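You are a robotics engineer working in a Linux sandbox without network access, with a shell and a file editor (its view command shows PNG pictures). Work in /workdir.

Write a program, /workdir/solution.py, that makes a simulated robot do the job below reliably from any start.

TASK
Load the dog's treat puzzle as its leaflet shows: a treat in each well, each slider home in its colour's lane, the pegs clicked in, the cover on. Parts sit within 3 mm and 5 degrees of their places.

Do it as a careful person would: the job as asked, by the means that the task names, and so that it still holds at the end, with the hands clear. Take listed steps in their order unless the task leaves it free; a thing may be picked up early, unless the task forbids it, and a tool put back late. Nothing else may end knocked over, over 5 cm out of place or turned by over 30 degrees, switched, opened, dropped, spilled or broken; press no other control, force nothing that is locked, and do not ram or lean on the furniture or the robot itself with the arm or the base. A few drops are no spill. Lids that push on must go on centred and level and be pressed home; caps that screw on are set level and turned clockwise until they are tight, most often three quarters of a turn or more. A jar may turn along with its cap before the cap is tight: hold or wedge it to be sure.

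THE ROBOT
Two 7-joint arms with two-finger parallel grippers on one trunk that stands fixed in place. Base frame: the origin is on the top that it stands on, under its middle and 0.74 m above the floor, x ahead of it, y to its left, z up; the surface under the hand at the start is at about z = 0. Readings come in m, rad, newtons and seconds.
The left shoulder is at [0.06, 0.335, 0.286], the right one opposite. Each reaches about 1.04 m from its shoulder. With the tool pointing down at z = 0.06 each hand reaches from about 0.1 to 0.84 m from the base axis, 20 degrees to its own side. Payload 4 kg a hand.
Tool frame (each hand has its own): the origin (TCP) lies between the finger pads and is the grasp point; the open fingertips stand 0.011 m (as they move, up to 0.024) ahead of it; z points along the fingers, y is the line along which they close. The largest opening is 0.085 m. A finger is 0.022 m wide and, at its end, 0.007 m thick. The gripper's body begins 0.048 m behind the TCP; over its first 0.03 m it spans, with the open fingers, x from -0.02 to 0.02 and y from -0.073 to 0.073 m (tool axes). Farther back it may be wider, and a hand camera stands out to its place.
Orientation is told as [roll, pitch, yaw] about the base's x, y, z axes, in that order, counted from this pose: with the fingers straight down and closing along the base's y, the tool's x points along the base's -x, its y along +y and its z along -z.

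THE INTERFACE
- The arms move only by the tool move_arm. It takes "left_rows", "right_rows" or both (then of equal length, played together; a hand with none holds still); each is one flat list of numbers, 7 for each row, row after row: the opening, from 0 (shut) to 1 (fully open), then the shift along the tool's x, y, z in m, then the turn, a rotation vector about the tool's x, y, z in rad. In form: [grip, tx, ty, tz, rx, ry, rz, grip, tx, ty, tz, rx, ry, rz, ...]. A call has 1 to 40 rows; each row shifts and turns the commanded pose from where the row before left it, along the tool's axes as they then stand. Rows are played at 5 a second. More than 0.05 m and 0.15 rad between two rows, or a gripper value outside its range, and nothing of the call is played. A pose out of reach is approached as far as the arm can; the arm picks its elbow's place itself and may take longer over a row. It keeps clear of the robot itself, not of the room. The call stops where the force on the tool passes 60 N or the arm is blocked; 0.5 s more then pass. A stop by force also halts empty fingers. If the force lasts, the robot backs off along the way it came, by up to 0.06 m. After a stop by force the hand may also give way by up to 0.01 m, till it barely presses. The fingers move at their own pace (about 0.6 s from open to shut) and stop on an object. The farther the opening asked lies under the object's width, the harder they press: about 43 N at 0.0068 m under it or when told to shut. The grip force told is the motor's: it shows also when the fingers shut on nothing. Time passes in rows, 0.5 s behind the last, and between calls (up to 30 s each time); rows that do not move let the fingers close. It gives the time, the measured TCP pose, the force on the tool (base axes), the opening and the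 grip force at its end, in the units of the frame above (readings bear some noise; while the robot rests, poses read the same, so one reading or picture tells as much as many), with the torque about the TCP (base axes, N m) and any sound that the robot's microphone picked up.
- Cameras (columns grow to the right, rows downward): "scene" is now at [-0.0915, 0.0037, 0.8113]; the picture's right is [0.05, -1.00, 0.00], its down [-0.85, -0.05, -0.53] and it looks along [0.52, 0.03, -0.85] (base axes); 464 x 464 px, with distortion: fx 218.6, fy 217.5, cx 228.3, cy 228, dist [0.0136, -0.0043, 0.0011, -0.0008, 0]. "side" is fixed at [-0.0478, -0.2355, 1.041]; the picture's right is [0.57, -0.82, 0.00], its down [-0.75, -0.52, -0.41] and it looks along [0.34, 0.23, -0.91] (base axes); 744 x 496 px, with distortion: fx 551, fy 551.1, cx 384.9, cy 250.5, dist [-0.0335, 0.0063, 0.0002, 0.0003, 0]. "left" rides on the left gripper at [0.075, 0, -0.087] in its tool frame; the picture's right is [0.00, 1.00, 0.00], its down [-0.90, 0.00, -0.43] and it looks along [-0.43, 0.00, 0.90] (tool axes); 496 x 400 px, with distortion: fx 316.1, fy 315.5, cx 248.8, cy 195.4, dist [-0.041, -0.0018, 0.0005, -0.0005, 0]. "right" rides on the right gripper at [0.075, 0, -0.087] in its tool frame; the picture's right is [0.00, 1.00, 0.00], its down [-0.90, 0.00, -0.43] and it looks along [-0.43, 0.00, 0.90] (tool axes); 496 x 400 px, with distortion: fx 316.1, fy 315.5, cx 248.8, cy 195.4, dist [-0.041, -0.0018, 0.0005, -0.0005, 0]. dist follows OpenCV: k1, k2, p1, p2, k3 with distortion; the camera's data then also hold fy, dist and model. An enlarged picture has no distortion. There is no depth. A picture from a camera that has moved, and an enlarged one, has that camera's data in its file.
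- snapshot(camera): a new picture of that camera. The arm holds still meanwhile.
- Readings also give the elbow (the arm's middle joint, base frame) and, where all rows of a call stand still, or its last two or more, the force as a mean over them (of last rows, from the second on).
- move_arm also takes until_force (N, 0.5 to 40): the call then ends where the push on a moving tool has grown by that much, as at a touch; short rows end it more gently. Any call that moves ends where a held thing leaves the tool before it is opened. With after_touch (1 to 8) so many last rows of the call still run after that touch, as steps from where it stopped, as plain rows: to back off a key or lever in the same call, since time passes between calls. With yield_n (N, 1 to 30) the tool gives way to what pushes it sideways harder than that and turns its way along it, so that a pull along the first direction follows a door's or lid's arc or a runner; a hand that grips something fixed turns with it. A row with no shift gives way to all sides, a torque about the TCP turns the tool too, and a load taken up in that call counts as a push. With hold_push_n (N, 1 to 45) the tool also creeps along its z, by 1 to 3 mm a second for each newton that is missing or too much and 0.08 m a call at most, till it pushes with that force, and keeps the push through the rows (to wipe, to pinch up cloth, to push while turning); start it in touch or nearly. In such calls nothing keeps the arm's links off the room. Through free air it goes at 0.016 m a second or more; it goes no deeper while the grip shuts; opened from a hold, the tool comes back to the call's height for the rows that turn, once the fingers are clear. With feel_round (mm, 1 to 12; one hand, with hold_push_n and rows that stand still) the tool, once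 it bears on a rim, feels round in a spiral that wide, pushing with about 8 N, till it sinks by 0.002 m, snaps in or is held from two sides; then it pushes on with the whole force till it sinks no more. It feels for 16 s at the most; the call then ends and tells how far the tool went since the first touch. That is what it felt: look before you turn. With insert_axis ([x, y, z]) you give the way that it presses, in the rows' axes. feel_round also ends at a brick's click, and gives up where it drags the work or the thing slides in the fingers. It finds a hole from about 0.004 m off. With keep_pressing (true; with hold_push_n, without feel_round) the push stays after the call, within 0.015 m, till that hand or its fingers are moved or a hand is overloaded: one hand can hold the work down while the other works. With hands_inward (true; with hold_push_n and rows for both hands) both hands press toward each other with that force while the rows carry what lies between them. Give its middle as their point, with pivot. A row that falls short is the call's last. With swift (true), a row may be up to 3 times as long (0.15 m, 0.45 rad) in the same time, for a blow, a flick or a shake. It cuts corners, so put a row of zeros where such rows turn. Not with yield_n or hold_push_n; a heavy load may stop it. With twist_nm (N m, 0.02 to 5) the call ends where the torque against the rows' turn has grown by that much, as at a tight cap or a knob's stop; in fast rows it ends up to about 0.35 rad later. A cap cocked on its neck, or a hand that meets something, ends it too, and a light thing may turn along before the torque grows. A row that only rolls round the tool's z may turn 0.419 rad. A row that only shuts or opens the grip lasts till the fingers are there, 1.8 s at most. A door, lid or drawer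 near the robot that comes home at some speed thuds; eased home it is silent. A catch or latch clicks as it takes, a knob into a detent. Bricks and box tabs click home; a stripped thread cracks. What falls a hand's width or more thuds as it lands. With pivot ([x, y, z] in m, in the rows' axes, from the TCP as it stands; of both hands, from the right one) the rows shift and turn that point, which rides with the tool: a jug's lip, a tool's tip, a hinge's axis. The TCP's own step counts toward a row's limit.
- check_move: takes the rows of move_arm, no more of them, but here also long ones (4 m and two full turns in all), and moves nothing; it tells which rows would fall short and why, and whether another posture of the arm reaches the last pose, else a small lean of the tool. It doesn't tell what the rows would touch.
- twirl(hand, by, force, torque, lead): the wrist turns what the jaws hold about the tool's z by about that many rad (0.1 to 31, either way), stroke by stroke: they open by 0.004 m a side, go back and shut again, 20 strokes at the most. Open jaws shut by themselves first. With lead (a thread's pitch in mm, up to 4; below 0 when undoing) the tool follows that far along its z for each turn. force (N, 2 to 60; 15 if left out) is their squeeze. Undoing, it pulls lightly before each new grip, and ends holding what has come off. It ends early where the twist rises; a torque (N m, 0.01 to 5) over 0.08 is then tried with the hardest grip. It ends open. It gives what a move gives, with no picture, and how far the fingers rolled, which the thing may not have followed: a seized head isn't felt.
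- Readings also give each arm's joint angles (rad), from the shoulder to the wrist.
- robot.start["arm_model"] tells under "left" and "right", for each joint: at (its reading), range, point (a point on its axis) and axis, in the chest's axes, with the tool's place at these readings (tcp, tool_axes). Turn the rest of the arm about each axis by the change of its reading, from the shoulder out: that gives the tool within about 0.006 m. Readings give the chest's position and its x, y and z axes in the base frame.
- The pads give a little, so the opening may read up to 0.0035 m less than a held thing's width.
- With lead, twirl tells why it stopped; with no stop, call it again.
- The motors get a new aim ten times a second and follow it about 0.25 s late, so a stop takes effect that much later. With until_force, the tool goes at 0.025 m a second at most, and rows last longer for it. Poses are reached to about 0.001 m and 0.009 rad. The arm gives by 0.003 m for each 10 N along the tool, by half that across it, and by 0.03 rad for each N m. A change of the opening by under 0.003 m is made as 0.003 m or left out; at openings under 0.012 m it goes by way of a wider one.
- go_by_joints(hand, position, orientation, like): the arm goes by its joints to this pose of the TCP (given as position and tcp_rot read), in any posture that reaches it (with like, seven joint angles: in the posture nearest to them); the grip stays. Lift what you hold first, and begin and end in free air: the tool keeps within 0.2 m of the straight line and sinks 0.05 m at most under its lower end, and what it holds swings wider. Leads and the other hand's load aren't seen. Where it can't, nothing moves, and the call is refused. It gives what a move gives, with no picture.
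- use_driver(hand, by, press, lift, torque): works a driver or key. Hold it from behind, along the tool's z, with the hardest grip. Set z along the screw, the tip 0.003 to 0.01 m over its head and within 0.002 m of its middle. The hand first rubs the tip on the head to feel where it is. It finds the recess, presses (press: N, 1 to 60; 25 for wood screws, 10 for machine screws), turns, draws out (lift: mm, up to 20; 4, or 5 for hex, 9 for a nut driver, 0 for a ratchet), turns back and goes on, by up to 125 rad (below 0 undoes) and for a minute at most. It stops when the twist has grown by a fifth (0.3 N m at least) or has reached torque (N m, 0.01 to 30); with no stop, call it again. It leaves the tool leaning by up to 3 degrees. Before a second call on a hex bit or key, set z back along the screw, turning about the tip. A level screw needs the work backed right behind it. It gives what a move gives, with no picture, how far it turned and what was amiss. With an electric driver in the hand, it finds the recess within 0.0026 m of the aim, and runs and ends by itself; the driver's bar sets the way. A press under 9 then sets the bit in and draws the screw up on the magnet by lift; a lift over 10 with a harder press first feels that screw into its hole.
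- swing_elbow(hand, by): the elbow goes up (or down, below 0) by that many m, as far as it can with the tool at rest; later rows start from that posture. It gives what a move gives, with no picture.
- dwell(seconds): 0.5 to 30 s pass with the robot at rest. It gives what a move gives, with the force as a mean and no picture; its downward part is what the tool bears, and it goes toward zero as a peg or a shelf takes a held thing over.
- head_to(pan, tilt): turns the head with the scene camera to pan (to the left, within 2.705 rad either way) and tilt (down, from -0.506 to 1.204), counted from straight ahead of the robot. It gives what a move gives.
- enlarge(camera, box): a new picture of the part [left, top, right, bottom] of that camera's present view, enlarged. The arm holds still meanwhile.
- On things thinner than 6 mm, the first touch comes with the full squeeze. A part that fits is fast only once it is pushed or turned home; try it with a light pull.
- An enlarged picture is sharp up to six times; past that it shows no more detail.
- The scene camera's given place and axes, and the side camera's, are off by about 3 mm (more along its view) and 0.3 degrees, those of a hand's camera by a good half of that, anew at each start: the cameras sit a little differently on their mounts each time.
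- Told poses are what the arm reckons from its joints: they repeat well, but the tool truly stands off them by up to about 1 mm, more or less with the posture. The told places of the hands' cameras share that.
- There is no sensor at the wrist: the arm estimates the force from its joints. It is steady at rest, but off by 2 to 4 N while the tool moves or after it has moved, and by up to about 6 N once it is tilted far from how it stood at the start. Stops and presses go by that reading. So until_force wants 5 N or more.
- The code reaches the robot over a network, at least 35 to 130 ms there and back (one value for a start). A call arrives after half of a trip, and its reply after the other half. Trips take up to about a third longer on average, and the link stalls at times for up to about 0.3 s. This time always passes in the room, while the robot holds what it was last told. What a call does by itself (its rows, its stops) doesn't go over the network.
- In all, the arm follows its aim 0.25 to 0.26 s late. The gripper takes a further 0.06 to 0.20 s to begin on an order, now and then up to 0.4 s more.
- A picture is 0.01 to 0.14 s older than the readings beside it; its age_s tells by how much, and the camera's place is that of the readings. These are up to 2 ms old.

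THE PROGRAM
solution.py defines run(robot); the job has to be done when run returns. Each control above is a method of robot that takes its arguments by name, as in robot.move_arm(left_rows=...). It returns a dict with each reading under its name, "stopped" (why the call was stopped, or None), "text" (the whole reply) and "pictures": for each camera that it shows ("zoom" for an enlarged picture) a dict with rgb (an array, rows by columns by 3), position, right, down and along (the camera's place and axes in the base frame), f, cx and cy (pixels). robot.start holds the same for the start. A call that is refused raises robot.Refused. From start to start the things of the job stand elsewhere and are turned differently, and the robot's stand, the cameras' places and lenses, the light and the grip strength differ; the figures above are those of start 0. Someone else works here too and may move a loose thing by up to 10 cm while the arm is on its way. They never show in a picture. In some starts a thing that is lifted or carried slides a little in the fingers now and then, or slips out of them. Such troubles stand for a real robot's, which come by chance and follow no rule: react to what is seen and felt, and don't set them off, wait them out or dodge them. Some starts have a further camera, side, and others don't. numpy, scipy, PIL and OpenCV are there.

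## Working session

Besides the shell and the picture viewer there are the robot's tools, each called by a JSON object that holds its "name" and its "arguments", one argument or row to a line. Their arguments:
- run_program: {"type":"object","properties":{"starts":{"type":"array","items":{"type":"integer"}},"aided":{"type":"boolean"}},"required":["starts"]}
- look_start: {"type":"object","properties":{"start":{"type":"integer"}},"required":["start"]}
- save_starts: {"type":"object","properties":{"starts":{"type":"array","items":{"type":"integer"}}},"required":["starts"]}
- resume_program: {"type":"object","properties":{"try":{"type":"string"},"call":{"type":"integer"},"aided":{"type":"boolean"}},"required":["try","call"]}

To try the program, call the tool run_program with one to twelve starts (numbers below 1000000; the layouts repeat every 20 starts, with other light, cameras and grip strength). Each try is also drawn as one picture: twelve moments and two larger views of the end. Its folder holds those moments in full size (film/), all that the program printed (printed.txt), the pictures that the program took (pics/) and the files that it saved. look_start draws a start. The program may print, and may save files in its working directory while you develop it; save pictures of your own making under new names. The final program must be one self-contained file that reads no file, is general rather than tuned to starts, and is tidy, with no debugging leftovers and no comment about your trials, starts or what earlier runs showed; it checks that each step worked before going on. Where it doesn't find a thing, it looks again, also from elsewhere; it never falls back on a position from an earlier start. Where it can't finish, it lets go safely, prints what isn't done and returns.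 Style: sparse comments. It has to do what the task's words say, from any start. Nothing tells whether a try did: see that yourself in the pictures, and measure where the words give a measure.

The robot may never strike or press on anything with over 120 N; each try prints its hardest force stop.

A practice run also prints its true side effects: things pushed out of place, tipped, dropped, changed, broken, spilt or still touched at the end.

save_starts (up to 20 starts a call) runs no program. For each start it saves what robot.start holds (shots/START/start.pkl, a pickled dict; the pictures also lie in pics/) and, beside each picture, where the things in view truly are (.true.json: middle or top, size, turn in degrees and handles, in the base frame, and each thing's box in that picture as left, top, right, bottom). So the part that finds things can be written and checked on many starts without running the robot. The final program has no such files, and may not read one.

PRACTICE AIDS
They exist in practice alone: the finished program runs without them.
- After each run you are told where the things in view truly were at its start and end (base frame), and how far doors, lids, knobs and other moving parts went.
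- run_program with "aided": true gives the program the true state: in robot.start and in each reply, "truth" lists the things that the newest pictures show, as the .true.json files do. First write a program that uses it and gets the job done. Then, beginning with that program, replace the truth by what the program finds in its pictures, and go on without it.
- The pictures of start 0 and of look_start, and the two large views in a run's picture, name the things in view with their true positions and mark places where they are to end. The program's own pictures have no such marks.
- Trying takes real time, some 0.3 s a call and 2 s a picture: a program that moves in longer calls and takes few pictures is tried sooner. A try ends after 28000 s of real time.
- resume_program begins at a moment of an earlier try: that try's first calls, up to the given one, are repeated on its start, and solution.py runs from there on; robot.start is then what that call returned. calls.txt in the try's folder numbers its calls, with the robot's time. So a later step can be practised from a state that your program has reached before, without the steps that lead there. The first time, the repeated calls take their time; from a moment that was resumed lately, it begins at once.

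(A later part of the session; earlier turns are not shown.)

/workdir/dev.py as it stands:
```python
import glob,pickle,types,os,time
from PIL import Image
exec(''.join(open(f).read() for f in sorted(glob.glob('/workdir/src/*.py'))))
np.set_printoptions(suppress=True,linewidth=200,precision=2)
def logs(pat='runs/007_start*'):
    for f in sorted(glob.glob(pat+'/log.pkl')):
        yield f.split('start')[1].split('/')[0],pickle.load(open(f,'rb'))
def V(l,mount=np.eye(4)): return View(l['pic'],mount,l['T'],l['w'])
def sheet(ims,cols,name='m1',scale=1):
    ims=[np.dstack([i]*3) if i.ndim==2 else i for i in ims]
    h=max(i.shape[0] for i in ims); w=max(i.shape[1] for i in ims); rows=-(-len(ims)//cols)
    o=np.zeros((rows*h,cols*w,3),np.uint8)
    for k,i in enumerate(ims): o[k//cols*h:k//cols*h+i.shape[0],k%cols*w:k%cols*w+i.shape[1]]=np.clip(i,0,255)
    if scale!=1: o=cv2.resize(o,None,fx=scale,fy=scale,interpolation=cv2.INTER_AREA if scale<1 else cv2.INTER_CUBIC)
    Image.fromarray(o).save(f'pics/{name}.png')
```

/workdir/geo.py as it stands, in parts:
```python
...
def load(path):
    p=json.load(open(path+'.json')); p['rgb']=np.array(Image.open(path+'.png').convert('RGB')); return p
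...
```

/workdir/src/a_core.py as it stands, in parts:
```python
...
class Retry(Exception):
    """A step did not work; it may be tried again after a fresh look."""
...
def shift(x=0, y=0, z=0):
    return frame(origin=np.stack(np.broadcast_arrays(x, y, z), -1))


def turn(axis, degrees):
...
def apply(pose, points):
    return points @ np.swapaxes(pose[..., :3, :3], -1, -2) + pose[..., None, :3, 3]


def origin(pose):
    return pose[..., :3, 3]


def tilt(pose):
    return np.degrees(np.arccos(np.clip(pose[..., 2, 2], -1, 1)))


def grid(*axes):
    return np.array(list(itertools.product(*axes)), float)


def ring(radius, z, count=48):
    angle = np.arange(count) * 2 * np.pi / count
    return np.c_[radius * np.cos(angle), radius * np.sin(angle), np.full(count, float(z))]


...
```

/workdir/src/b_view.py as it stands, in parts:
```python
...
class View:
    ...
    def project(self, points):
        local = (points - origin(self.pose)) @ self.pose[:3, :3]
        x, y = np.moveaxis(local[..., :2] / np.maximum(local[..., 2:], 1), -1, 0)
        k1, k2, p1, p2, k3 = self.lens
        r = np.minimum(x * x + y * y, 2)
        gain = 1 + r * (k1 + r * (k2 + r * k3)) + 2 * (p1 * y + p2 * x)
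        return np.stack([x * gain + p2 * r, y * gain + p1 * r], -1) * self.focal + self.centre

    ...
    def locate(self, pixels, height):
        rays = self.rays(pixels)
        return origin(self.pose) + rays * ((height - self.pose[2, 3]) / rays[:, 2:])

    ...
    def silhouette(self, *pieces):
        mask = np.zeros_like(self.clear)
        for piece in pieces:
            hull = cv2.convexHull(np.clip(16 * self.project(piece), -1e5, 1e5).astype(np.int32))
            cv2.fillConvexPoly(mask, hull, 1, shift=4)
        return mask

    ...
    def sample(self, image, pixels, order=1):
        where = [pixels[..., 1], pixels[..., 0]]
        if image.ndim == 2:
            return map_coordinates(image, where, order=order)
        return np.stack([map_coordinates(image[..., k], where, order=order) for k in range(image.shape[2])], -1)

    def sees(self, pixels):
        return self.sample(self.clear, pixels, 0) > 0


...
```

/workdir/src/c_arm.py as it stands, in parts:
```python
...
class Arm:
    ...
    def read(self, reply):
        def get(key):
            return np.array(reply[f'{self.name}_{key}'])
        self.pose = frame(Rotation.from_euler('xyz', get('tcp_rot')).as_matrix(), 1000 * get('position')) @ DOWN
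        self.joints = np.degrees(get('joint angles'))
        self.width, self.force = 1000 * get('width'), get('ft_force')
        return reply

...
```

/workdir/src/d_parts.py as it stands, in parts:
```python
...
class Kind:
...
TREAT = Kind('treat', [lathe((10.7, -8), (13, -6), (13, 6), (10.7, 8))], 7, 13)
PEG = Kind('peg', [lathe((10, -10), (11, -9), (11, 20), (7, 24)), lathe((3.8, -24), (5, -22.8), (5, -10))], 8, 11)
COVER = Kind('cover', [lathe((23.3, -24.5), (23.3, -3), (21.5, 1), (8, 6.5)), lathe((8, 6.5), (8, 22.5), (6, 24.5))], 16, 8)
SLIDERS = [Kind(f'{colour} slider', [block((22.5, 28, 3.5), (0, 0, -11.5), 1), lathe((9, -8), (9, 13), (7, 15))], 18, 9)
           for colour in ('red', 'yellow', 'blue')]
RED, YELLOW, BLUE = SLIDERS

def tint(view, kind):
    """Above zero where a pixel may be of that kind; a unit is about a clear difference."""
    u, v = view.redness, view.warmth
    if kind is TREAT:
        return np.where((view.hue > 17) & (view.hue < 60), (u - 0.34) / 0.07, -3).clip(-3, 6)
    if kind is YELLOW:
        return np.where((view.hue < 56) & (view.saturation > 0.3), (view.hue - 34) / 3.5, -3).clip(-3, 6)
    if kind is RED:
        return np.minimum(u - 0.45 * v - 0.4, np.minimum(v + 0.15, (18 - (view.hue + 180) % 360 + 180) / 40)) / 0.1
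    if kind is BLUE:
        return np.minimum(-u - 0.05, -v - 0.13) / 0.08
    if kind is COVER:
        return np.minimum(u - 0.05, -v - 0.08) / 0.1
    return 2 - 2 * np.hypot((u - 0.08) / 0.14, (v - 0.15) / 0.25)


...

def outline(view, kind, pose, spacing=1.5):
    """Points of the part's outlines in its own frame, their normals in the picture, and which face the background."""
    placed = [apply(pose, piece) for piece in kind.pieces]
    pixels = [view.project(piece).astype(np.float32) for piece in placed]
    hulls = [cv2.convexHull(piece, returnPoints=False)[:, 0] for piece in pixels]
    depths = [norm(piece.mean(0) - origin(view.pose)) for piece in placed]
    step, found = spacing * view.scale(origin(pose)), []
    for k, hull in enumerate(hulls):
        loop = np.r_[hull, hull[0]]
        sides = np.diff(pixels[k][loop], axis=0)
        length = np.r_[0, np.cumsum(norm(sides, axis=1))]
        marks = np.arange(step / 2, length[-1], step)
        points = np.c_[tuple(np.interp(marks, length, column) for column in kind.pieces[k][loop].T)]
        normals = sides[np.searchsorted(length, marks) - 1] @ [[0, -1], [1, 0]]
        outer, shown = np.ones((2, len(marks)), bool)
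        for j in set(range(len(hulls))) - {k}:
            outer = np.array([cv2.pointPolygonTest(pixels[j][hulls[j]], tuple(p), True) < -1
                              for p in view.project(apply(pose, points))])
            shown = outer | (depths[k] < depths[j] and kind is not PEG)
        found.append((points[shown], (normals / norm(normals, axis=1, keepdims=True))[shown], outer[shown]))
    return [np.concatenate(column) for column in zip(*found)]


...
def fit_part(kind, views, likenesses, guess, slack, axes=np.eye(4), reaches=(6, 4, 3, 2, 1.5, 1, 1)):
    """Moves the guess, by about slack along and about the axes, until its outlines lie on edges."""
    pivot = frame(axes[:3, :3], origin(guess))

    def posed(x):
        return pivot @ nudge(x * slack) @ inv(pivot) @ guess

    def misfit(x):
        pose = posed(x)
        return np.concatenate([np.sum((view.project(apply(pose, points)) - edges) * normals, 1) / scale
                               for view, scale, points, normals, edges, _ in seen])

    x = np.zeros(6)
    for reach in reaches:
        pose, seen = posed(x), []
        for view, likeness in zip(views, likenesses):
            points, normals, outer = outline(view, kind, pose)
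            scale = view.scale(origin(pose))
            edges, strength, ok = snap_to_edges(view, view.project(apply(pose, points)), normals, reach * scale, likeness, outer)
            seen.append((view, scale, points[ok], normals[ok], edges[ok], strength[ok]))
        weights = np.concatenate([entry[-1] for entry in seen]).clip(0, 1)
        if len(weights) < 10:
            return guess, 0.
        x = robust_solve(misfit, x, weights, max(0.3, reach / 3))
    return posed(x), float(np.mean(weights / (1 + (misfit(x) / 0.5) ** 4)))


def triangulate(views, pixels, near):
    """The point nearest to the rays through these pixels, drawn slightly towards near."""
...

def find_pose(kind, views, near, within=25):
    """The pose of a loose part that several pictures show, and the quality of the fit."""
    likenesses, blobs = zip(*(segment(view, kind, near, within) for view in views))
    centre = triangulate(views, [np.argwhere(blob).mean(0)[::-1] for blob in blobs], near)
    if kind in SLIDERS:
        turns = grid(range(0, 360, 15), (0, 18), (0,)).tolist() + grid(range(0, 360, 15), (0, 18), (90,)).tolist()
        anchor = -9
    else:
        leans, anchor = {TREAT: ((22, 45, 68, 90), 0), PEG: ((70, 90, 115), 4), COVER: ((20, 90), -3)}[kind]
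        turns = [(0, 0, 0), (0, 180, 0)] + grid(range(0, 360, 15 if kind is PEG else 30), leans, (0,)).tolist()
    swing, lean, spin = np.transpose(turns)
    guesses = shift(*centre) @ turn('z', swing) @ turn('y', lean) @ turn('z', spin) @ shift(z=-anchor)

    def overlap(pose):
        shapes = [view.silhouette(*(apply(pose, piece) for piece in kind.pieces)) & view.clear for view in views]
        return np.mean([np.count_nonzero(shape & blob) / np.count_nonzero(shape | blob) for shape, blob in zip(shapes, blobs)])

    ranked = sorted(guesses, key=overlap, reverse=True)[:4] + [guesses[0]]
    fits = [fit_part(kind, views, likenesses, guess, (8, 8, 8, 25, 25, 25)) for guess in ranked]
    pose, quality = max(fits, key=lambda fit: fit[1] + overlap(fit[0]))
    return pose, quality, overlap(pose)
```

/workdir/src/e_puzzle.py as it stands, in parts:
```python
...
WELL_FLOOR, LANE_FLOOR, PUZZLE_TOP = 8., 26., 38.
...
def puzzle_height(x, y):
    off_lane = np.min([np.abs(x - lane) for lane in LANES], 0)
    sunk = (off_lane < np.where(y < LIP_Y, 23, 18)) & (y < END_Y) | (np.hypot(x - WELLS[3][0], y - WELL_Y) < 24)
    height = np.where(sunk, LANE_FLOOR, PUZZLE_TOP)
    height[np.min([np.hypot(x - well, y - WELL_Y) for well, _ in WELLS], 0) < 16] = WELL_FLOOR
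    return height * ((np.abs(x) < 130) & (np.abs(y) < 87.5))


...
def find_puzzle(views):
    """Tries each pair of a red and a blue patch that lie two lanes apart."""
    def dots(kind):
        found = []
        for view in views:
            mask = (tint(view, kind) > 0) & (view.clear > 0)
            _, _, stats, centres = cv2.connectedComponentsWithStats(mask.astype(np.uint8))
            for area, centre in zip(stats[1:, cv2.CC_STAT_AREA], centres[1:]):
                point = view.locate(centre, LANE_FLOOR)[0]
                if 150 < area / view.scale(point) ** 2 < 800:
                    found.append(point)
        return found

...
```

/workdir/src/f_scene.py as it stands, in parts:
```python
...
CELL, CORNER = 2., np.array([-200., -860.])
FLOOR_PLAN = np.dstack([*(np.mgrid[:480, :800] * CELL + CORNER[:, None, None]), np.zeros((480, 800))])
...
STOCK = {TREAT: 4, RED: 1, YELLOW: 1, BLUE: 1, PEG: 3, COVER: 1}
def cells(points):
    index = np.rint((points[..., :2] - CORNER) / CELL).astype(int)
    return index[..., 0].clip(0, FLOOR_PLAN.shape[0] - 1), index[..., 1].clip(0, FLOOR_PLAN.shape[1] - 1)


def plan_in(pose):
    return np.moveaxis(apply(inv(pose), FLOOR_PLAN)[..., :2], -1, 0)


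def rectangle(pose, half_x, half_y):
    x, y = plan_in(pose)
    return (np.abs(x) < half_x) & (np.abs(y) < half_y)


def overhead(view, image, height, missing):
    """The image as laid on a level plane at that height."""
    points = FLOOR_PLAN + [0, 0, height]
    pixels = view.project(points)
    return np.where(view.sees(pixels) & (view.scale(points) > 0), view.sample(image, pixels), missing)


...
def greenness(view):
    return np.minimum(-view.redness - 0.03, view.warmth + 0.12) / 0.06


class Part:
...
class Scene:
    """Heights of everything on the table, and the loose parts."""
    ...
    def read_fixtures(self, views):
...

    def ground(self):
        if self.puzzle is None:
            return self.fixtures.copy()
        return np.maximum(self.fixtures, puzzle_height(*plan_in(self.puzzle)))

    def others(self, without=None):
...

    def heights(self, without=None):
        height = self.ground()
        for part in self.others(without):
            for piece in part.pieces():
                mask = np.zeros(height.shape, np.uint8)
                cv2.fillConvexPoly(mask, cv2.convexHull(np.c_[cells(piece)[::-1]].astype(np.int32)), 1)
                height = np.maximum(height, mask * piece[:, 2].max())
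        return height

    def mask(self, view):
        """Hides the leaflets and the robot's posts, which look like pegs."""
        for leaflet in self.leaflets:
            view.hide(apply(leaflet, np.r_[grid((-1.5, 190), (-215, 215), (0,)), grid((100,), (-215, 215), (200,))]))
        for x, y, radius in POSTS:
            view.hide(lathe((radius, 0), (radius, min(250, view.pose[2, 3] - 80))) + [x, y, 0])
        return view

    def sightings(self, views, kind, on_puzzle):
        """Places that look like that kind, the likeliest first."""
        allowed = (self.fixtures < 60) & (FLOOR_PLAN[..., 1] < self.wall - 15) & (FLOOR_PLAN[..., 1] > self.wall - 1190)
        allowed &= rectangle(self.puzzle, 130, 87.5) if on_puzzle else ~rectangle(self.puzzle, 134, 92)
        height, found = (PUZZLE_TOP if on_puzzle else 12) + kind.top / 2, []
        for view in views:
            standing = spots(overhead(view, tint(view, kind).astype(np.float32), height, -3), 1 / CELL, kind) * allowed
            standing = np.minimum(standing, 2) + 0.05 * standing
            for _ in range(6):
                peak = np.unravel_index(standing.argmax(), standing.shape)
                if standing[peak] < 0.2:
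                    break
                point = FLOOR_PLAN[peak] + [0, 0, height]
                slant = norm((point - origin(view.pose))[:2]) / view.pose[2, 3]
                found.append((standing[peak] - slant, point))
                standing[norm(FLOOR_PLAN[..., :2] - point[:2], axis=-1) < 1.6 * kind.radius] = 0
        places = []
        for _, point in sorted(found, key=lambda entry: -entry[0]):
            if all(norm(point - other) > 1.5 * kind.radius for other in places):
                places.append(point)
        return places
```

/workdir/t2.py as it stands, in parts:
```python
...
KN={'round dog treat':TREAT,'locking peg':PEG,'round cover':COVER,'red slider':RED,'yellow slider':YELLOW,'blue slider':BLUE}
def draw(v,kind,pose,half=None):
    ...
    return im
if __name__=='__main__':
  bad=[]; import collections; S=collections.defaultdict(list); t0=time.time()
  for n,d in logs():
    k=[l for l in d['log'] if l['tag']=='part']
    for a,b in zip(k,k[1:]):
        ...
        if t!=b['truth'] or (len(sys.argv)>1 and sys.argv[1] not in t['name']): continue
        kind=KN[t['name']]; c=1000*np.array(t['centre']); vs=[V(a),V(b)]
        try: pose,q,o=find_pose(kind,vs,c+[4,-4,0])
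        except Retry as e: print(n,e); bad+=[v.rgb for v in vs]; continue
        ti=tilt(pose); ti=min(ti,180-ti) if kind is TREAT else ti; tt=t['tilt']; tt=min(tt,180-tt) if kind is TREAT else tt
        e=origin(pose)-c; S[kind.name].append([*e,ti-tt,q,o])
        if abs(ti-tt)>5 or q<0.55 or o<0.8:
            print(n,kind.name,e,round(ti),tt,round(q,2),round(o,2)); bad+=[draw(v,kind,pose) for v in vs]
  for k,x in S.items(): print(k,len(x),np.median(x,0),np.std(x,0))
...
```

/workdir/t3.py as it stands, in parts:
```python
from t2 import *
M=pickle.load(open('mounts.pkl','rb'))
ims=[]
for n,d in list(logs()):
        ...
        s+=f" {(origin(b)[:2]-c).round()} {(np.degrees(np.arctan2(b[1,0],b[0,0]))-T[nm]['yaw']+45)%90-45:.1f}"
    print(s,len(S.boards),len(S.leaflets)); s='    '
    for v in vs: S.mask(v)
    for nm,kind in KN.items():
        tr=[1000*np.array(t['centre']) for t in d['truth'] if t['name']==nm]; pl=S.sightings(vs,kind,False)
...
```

```bash
cd /workdir && python3 - <<'E'
s=open('src/d_parts.py').read()
a=s.index('def tint(view, kind):'); b=s.index('def outline(')
s=s[:a]+'''def hue_near(view, hue, within):
    return 4 - 4 * np.abs((view.hue - hue + 180) % 360 - 180) / within


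def cues(view, kind):
    """Two scores per pixel, positive where it may be of that kind. The first is judged against the surroundings."""
    if kind is TREAT:
        return (view.redness - 0.35) / 0.07, hue_near(view, 32, 13)
    if kind is YELLOW:
        return (view.hue - 32) / 3.5, np.minimum(hue_near(view, 40, 18), (view.saturation - 0.35) / 0.08)
    if kind is PEG:
        return (view.redness + 0.01) / 0.06, np.minimum((0.41 - view.saturation) / 0.06, (view.rgb[..., 0] - 40) / 15)
    hue, within, least = {RED: (3, 16, 0.35), BLUE: (213, 24, 0.2), COVER: (298, 42, 0.15)}[kind]
    return np.full_like(view.hue, 2), np.minimum(hue_near(view, hue, within), (view.saturation - least) / 0.08)


def tint(view, kind):
    lead, gate = cues(view, kind)
    return np.where((gate > 0) & (view.clear > 0), lead.clip(-2, 6), -2).astype(np.float32)


def disc(radius):
    return cv2.getStructuringElement(cv2.MORPH_ELLIPSE, (2 * int(radius) + 1,) * 2)


def spots(score, scale, kind):
    """How well a patch of the kind's size stands out from what is around it."""
    soft = cv2.GaussianBlur(score.astype(np.float32), (0, 0), 1.5 * scale)
    inner = cv2.erode(soft, disc(0.7 * kind.spot * scale))
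    outer = np.sort([cv2.warpAffine(soft, np.c_[np.eye(2), step], soft.shape[::-1], borderValue=-2)
                     for step in ring((kind.radius + 5) * scale, 0, 12)[:, :2]], 0)
    return np.minimum(inner, inner - outer[-3])


def segment(view, kind, near, within):
    """The likeness (-1 to 1) of each pixel to the part that shows nearest to a point, and its blob."""
    scale = view.scale(near)
    shrink = min(1, 1 / scale)
    standing = spots(cv2.resize(tint(view, kind), None, fx=shrink, fy=shrink, interpolation=cv2.INTER_AREA), scale * shrink, kind)
    pixels = np.dstack(np.indices(standing.shape)[::-1]).reshape(-1, 2) / shrink
    off = norm(pixels - view.project(near), axis=1) / scale / within
    peak = np.argmax(np.minimum(standing.ravel(), 1.5) - 0.5 * off - 9 * (off > 1))
    core = pixels[norm(pixels - pixels[peak], axis=1) < kind.spot * scale]
    lead, gate = cues(view, kind)
    likeness = np.minimum(lead - max(0, np.median(view.sample(lead, core, 0)) - 1.2), gate).clip(-1, 1)
    likeness[view.clear == 0] = -1
    solid = cv2.morphologyEx((likeness > 0).astype(np.uint8), cv2.MORPH_OPEN, disc(max(1, 2 * scale)))
    solid &= cv2.circle(np.zeros_like(solid), tuple(pixels[peak].astype(int)), int(1.6 * kind.radius * scale), 1, -1)
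    labels = cv2.connectedComponents(solid)[1]
    votes = np.bincount(view.sample(labels, core, 0), minlength=2)[1:]
    if standing.flat[peak] < 0.1 or not votes.any():
        raise Retry(f'no {kind.name} is seen there')
    return likeness, labels == 1 + votes.argmax()


'''+s[b:]
a=s.index('def find_pose(')
s=s[:a]+'''def attitudes(kind):
    """Groups of ways that the part may lie, each about the middle of its silhouette."""
    if kind in SLIDERS:
        groups = [grid(range(0, 180, 15), (0,), (0,)), grid(range(0, 360, 15), (18,), (0,)),
                  grid(range(0, 360, 15), (18,), (90,)), grid(range(0, 360, 15), (140,), (0, 90))]
    else:
        leans = {TREAT: (25, 45, 68, 90), PEG: (90, 115, 70), COVER: (20, 90)}[kind]
        groups = [np.zeros((1, 3))] + [grid(range(0, 360, 12 if kind is PEG else 24), (lean,), (0,)) for lean in leans]
        groups += [grid((0,), (180,), (0,))] * (kind is not TREAT)
    anchor = {TREAT: 0, PEG: -4, COVER: 3}.get(kind, 9)
    return [turn('z', g[:, 0]) @ turn('y', g[:, 1]) @ turn('z', g[:, 2]) @ shift(z=anchor) for g in groups]


def overlap(kind, views, blobs, pose):
    shapes = [view.silhouette(*(apply(pose, piece) for piece in kind.pieces)) & view.clear for view in views]
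    return np.mean([np.count_nonzero(shape & blob) / np.count_nonzero(shape | blob) for shape, blob in zip(shapes, blobs)])


def find_pose(kind, views, near, within=25):
    """The pose of a loose part that the pictures show near a point, and the quality of the fit (0 to 1)."""
    usable = []
    for view in views:
        try:
            usable.append((view, *segment(view, kind, near, within)))
        except Retry:
            pass
    if len(usable) < min(2, len(views)) or not usable:
        raise Retry(f'no {kind.name} is seen there')
    views, likenesses, blobs = zip(*usable)
    centre = shift(*triangulate(views, [np.argwhere(blob).mean(0)[::-1] for blob in blobs], near))
    starts = [max(((overlap(kind, views, blobs, pose), pose) for pose in centre @ group), key=lambda entry: entry[0])
              for group in attitudes(kind)]
    fits = []
    for k, (share, guess) in enumerate(starts):
        if k == 0 or share > max(entry[0] for entry in starts) - 0.1:
            slack = np.array([8, 8, 8 if len(views) > 1 else 2, 20, 20, 20])
            for level in (True, False)[k > 0:]:
                pose, edges = fit_part(kind, views, likenesses, guess, slack * ([1, 1, 1, 0, 0, 1] if level else 1))
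                fits.append((0.6 * edges + 0.4 * overlap(kind, views, blobs, pose) + 0.03 * level, pose))
    quality, pose = max(fits, key=lambda fit: fit[0])
    return pose @ turn('x', 180) if kind is TREAT and pose[2, 2] < 0 else pose, quality
'''
open('src/d_parts.py','w').write(s)
s=open('src/e_puzzle.py').read()
s=s.replace("mask = (tint(view, kind) > 0) & (view.clear > 0)\n            _, _, stats, centres = cv2.connectedComponentsWithStats(mask.astype(np.uint8))","_, _, stats, centres = cv2.connectedComponentsWithStats((tint(view, kind) > 0).astype(np.uint8))")
open('src/e_puzzle.py','w').write(s)
s=open('src/f_scene.py').read()
s=s.replace("return np.minimum(-view.redness - 0.03, view.warmth + 0.12) / 0.06","return np.minimum(hue_near(view, 122, 66), (view.saturation - 0.06) / 0.05)")
a=s.index('    def sightings(')
s=s[:a]+'''    def sightings(self, views, kind, on_puzzle):
        """Places that look like that kind, the likeliest first."""
        x, y = plan_in(np.eye(4))
        allowed = (self.fixtures < 20) & (x > -30) & (y < self.wall - 20) & (y > self.wall - 1170)
        allowed &= rectangle(self.puzzle, 130, 87.5) if on_puzzle else ~rectangle(self.puzzle, 134, 92)
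        height, found = (PUZZLE_TOP if on_puzzle else 12) + kind.top / 2, []
        for view in views:
            standing = spots(overhead(view, tint(view, kind), height, -2), 1 / CELL, kind) * allowed
            standing = np.minimum(standing, 1.5) + 0.05 * standing
            for _ in range(6):
                peak = np.unravel_index(standing.argmax(), standing.shape)
                if standing[peak] < 0.25:
                    break
                point = FLOOR_PLAN[peak] + [0, 0, height]
                found.append((standing[peak] - norm((point - origin(view.pose))[:2]) / view.pose[2, 3], point))
                standing[np.hypot(x - point[0], y - point[1]) < 1.6 * kind.radius] = 0
        return [point for _, point in sorted(found, key=lambda entry: -entry[0])]

    def find_parts(self, views, wanted, on_puzzle=False):
        """Adds loose parts until there are as many of each kind as wanted."""
        for kind in (RED, BLUE, COVER, YELLOW, PEG, TREAT):
            missing = wanted[kind] - sum(part.kind is kind for part in self.loose)
            tried, found = [], []
            for point in self.sightings(views, kind, on_puzzle) if missing > 0 else []:
                taken = [(origin(part.pose), 0.8 * part.kind.radius) for part in self.others()]
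                if any(norm((point - other)[:2]) < radius for other, radius in taken + tried):
                    continue
                tried.append((point, 1.3 * kind.radius))
                showing = [view for view in views if view.sees(view.project(ring(kind.radius, 0, 8) + point)).mean() > 0.7]
                try:
                    found.append(find_pose(kind, sorted(showing, key=lambda view: -view.scale(point))[:3], point))
                except Retry:
                    continue
                if sum(quality > 0.75 for _, quality in found) >= missing or len(tried) > missing + 6:
                    break
            for pose, quality in sorted(found, key=lambda fit: -fit[1]):
                if missing > 0 and quality > 0.45 and all(norm(origin(pose - part.pose)) > 15 for part in self.loose):
                    self.loose.append(Part(kind, pose, quality > 0.6))
                    self.loose[-1].q=quality
                    missing -= 1
'''
open('src/f_scene.py','w').write(s)
s=open('t3.py').read()
a=s.index("    for nm,kind in KN")
s=s[:a].replace("    print(s,len(S.boards),len(S.leaflets)); s='    '","    s=f'{n} {len(S.boards)} {len(S.leaflets)} '")+'''    S.find_parts(vs,STOCK)
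    for nm,kind in KN.items():
        tr=[t for t in d['truth'] if t['name']==nm]; s+=kind.name[:3]+':'
        for p in S.loose:
            if p.kind is not kind: continue
            t=min(tr,key=lambda t:norm(origin(p.pose)-1000*np.array(t['centre']))); e=norm(origin(p.pose)-1000*np.array(t['centre']))
            s+=f"{e:.0f}/{tilt(p.pose)-t['tilt']:.0f}/{p.q*100:.0f} " if e<20 else f'{origin(p.pose).round()}{p.q:.2f} '
    print(s,len(S.loose),f'{time.time()-t1:.1f}')
'''
open('t3.py','w').write(s)
s=open('t2.py').read()
s=s.replace("pose,q,o=find_pose(kind,vs,c+[4,-4,0])","pose,q=find_pose(kind,vs,c+[4,-4,0])").replace("vs=[V(a),V(b)]","vs=[V(a,M[n,a['arm']]),V(b,M[n,a['arm']])]").replace("q,o])","q])").replace("q<0.55 or o<0.8","q<0.65").replace(",round(o,2)","").replace("if __name__","M=pickle.load(open('mounts.pkl','rb'))\nif __name__")
open('t2.py','w').write(s)
E
python3 t3.py & python3 t2.py > t2.out; wait; cat t2.out
```

```text
40 2 2 tre:4/41/77 3/0/77 3/-14/74 3/28/71 peg:1/1/90 2/1/87 2/-23/79 cov:[ 403. -364.    9.]0.76 red:1/0/89 yel:10/157/89 blu:9/1/83  11 6.6
41 2 3 tre:2/0/83 3/0/78 2/-0/75 3/0/71 peg:3/3/87 3/-7/86 9/0/73 cov:5/0/79 red:[ 409. -414.    0.]0.87 yel:[ 225. -426.   18.]0.73 blu:16/0/84  11 6.0
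42 2 2 tre:2/0/88 2/0/85 3/4/76 3/0/74 peg:2/-0/87 3/2/86 2/5/85 cov:11/0/76 red:17/2/78 yel:[ 301. -368.    8.]0.76 blu:13/0/81  11 5.3
43 2 3 tre:2/0/78 2/0/77 5/-66/74 8/51/64 peg:2/-2/87 3/4/84 4/-7/80 cov:[ 325. -151.   14.]0.96 red:yel:12/143/82 blu: 9 5.1
44 2 3 tre:2/0/81 2/0/76 2/0/75 7/-3/66 peg:2/-0/88 4/10/82 [155. 395.  15.]0.80 cov:17/148/89 red:[ 222. -294.    7.]0.87 yel:4/0/88 blu:6/0/93  11 4.9
45 2 2 tre:2/0/80 2/4/77 3/0/75 2/66/72 peg:5/-2/83 3/-2/79 cov:11/-2/80 red:[ 309. -239.    6.]0.92 yel:4/-0/82 blu:0/1/84  10 5.1
46 2 3 tre:2/0/81 2/0/78 2/9/77 5/12/66 peg:3/3/86 4/-3/72 cov:6/-21/76 red:[ 222. -332.    6.]0.87 yel:9/0/86 blu:12/0/92  10 6.1
49 2 4 tre:3/0/76 3/0/74 4/-14/71 3/0/69 peg:5/-4/82 7/-10/67 7/-85/64 cov:[ 458. -160.    5.]0.76 red:[ 241. -233.    7.]0.93 yel:8/-16/66 blu:[ 435. -237.    2.]0.91  11 7.1
50 2 3 tre:12/0/89 6/0/84 3/26/81 11/0/80 peg:3/36/88 12/-90/66 cov:9/0/78 red:2/0/85 yel:2/0/85 blu:3/0/85  10 6.2
51 2 3 tre:1/0/79 2/0/78 [150. 439.  13.]0.76 [ 423. -303.    7.]0.45 peg:3/-5/89 3/-3/88 1/3/83 cov:1/0/82 red:1/1/72 yel:7/0/89 blu:[ 226. -210.    5.]0.89  11 5.9
54 2 2 tre:2/0/86 3/0/78 3/0/77 3/15/64 peg:3/-2/89 6/5/89 3/-3/86 cov:13/71/68 red:[ 336. -416.    0.]0.87 yel:7/-16/66 blu:18/5/74  11 5.9
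55 2 3 tre:3/0/81 3/0/80 2/0/79 1/-0/75 peg:4/-0/83 7/3/79 cov:2/0/78 red:19/0/89 yel:2/-1/87 blu:1/1/80  10 6.9
40 red slider [  0.66   0.48 -22.48] 179 0 0.95
40 yellow slider [ -0.15   0.64 -21.47] 176 0 0.88
40 cover [ -4.88   3.7  -24.1 ] 167 20 0.74
41 red slider [ -0.08  -0.84 -22.39] 179 0 0.94
41 yellow slider [  6.    -0.21 -21.77] 166 14 0.95
41 blue slider [  0.83  -1.79 -22.82] 179 0 0.98
42 red slider [ -0.11   0.81 -21.93] 178 0 0.96
42 yellow slider [ 15.43   8.54 -12.95] 139 0 0.44
42 blue slider [ -0.82   0.59 -22.38] 179 0 0.9
43 treat [-1.29  1.5   1.03] 10 0 0.95
43 red slider [  0.76  -0.09 -23.07] 179 0 0.96
44 red slider [  0.51  -0.02 -23.51] 179 0 0.98
44 yellow slider [  0.92  -0.41 -22.45] 179 0 0.94
44 blue slider [ -0.17  -0.36 -22.18] 180 0 0.99
45 peg [-1.92 -8.32 -6.59] 31 90 0.65
45 red slider [  0.26   0.26 -22.3 ] 179 0 0.98
45 yellow slider [  4.95   0.34 -21.93] 168 12 0.86
45 cover [  7.64  -1.7  -22.54] 163 18 0.83
46 treat [ 0.08  2.23 -0.66] 12 0 0.96
46 treat [ 0.38  2.49 -0.19] 12 0 0.97
46 no peg is seen there
46 yellow slider [ -1.06   0.51 -22.83] 179 0 0.94
46 blue slider [ -0.74   0.48 -21.74] 180 0 0.98
46 cover [ -1.     7.28 -22.59] 170 21 0.82
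49 treat [ 0.26 -0.33 -0.47] 10 0 0.95
49 peg [-0.18 -1.16  1.91] 91 90 0.63
49 red slider [ -0.55   1.07 -21.91] 179 0 0.93
49 cover [ -6.91  -0.21 -10.38] 171 21 0.53
50 treat [ 2.44 -0.13 -0.53] 23 46 0.79
50 peg [  9.44 -22.82  41.43] 112 90 0.3
50 red slider [  0.31  -0.66 -23.06] 180 0 0.93
50 yellow slider [  1.57  -0.5  -23.71] 178 0 0.93
50 blue slider [  1.28  -1.07 -24.92] 179 0 0.98
51 treat [0.15 0.72 0.53] 10 0 0.95
51 red slider [  6.99   5.94 -24.06] 145 14 0.47
51 yellow slider [  0.68  -1.06 -21.8 ] 178 0 0.94
51 blue slider [  1.14   1.16 -20.35] 174 0 0.92
54 treat [-2.44 -0.9  -0.63] 9 0 0.9
54 red slider [  0.98  -1.04 -23.66] 178 0 0.92
54 yellow slider [ -4.59  -3.31 -22.94] 169 16 0.8
54 blue slider [  1.12  -1.71 -23.67] 179 0 0.96
54 cover [ -8.21  -3.78 -24.28] 159 21 0.71
55 peg [4.62 9.29 1.54] 87 91 0.6
55 red slider [  0.33   0.41 -21.75] 178 0 0.94
55 yellow slider [  5.82  -0.96 -20.51] 166 14 0.87
treat 46 [ 0.21 -0.04 -0.14  0.    0.95] [1.4  0.97 0.67 5.07 0.07]
peg 33 [ 0.07 -0.62  0.73 -0.08  0.85] [ 2.35  4.59  7.16 10.94  0.14]
red slider 12 [  0.32   0.21 -22.43 178.88   0.94] [ 1.97  1.74  6.47 49.98  0.13]
yellow slider 12 [  1.05  -0.31 -21.78 154.25   0.87] [ 4.85  2.71  8.37 63.26  0.14]
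cover 12 [-0.52 -0.21  0.77  0.    0.82] [ 3.92  2.66 11.54 71.98  0.09]
blue slider 11 [  0.68   0.22 -21.74 178.58   0.92] [ 0.78  1.04 11.22 85.9   0.04]
27.406420469284058
```

```bash
cd /workdir && python3 - <<'E'
s=open('src/d_parts.py').read()
s=s.replace("seen.append((view, scale, points[ok], normals[ok], edges[ok], strength[ok]))","seen.append((view, scale, points[ok], normals[ok], edges[ok], outer[ok], strength[ok]))")
s=s.replace("for view, scale, points, normals, edges, _ in seen])","for view, scale, points, normals, edges, *_ in seen])")
s=s.replace("""    return posed(x), float(np.mean(weights / (1 + (misfit(x) / 0.5) ** 4)))


def triangulate""","""    outer = np.concatenate([entry[-2] for entry in seen])
    return posed(x), float(np.sum(np.where(outer, 1, 0.5) * weights / (1 + (misfit(x) / 0.5) ** 4)) / max(outer.sum(), 10))


def triangulate""")
s=s.replace("def find_pose(kind, views, near, within=25):","def find_pose(kind, views, near, doubt, within=25):")
s=s.replace("+ 0.03 * level, pose))","+ 0.03 * level - doubt(kind, pose), pose))")
s=s.replace("groups += [grid((0,), (180,), (0,))] * (kind is not TREAT)","groups += [grid((0,), (180,), (0,))] * (kind is PEG)")
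s=s.replace("""    centre = shift(*triangulate(views, [np.argwhere(blob).mean(0)[::-1] for blob in blobs], near))""","""    centre = shift(*triangulate(views, [np.argwhere(blob).mean(0)[::-1] for blob in blobs], near))
    if len(views) == 1:
        centre = shift(*views[0].locate(views[0].project(origin(centre)), near[2])[0])""")
open('src/d_parts.py','w').write(s)
s=open('src/f_scene.py').read()
s=s.replace("[:3], point))","[:3], point, self.doubt))")
s=s.replace("    def mask(self, view):",'''    def gaps(self, kind, pose):
        """How far the part's lowest point is over the ground: at least and at most, given the map's edges."""
        points = apply(pose, kind.points)
        ground = self.ground_at(points[:, None] + ring(3, 0, 6))
        return (points[:, 2] - ground.max(1)).min(), (points[:, 2] - ground.min(1)).min(), np.ptp(ground) > 0

    def doubt(self, kind, pose):
        """Against a pose that floats, sinks in, or leans with nothing to lean on."""
        least, most, on_step = self.gaps(kind, pose)
        resting = min(abs(tilt(pose) - angle) for angle in (0, 90, 180)) < 4
        return min(0.2, 0.02 * max(0, least - 2, -most - 2)) + 0.15 * (not resting and not on_step)

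    def mask(self, view):''')
s=s.replace('''    def ground(self):
        if self.puzzle is None:
            return self.fixtures.copy()
        return np.maximum(self.fixtures, puzzle_height(*plan_in(self.puzzle)))
''','''    def ground_at(self, points):
        return np.maximum(self.fixtures[cells(points)], puzzle_height(*np.moveaxis(apply(inv(self.puzzle), points)[..., :2], -1, 0)))
''').replace("height = self.ground()","height = self.ground_at(FLOOR_PLAN)")
s=s.replace("height, found = (PUZZLE_TOP if on_puzzle else 12) + kind.top / 2, []","height, found = (LANE_FLOOR if on_puzzle else 7) + {TREAT: 9, PEG: 11, COVER: 22}.get(kind, 7), []")
open('src/f_scene.py','w').write(s)
s=open('t2.py').read()
s=s.replace("    k=[l for l in d['log'] if l['tag']=='part']","    k=[l for l in d['log'] if l['tag']=='part']; Sc=scene(n,d)").replace("c+[4,-4,0])","c+[4,-4,0],Sc.doubt)").replace("vs=[V(a,M[n,a['arm']]),V(b,M[n,a['arm']])]","vs=[Sc.mask(V(x,M[n,a['arm']])) for x in (a,b)]")
s=s.replace("if __name__",'''def scene(n,d):
    S=Scene(); f=f'/tmp/sc{n}.pkl'
    if os.path.exists(f): S.__dict__=pickle.load(open(f,'rb')); return S
    vs=[V(l,M[n,l['arm']]) for l in d['log'][:5]]; S.puzzle=find_puzzle(vs); S.read_fixtures(vs); pickle.dump(S.__dict__,open(f,'wb')); return S
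def like(v,kind,c):
    try: l,b=segment(v,kind,c,25); return np.dstack([l*100+100+b*50]+[l*100+100]*2)
    except Retry: return tint(v,kind)*30+60
if __name__''').replace("bad+=[v.rgb for v in vs]","bad+=[vs[0].rgb,vs[1].rgb,like(vs[0],kind,c)]").replace("bad+=[draw(v,kind,pose) for v in vs]","bad+=[draw(v,kind,pose) for v in vs]+[like(vs[0],kind,c)]")
open('t2.py','w').write(s)
E
python3 t2.py
```

```text
42 yellow slider [ 9.19  7.15 -4.19] 0 0 0.39
45 peg [ 0.45 -1.04  1.38] 93 90 0.46
46 peg [-0.    3.3   1.43] 93 90 0.65
46 cover [-0.98  3.35  1.15] 0 21 0.83
49 peg [-0.18 -1.16  1.91] 91 90 0.63
49 cover [-3.99 -0.14 -0.65] 0 21 0.54
50 treat [ 2.44 -0.13 -0.53] 23 46 0.79
51 red slider [4.44 4.21 3.76] 24 14 0.44
51 cover [-0.37  0.47  1.1 ] 11 0 0.91
54 cover [-4.9  -2.42  2.13] 0 21 0.66
55 peg [4.62 9.29 1.54] 87 91 0.59
treat 46 [ 0.21 -0.04  0.11  0.    0.95] [1.39 0.91 0.73 3.37 0.07]
peg 34 [ 0.1  -0.48  0.84 -0.06  0.88] [1.66 1.96 0.73 1.37 0.13]
red slider 12 [0.28 0.09 0.51 0.   1.04] [1.32 1.33 1.12 2.87 0.17]
yellow slider 12 [ 0.5  -0.18  0.49 -0.02  0.94] [2.51 2.2  1.54 0.93 0.17]
cover 12 [-0.44  0.25  1.46 -0.14  0.91] [ 1.71  1.28  0.96 10.2   0.13]
blue slider 11 [0.67 0.22 0.62 0.   1.03] [0.73 0.93 0.8  0.26 0.04]
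48.78515148162842
```

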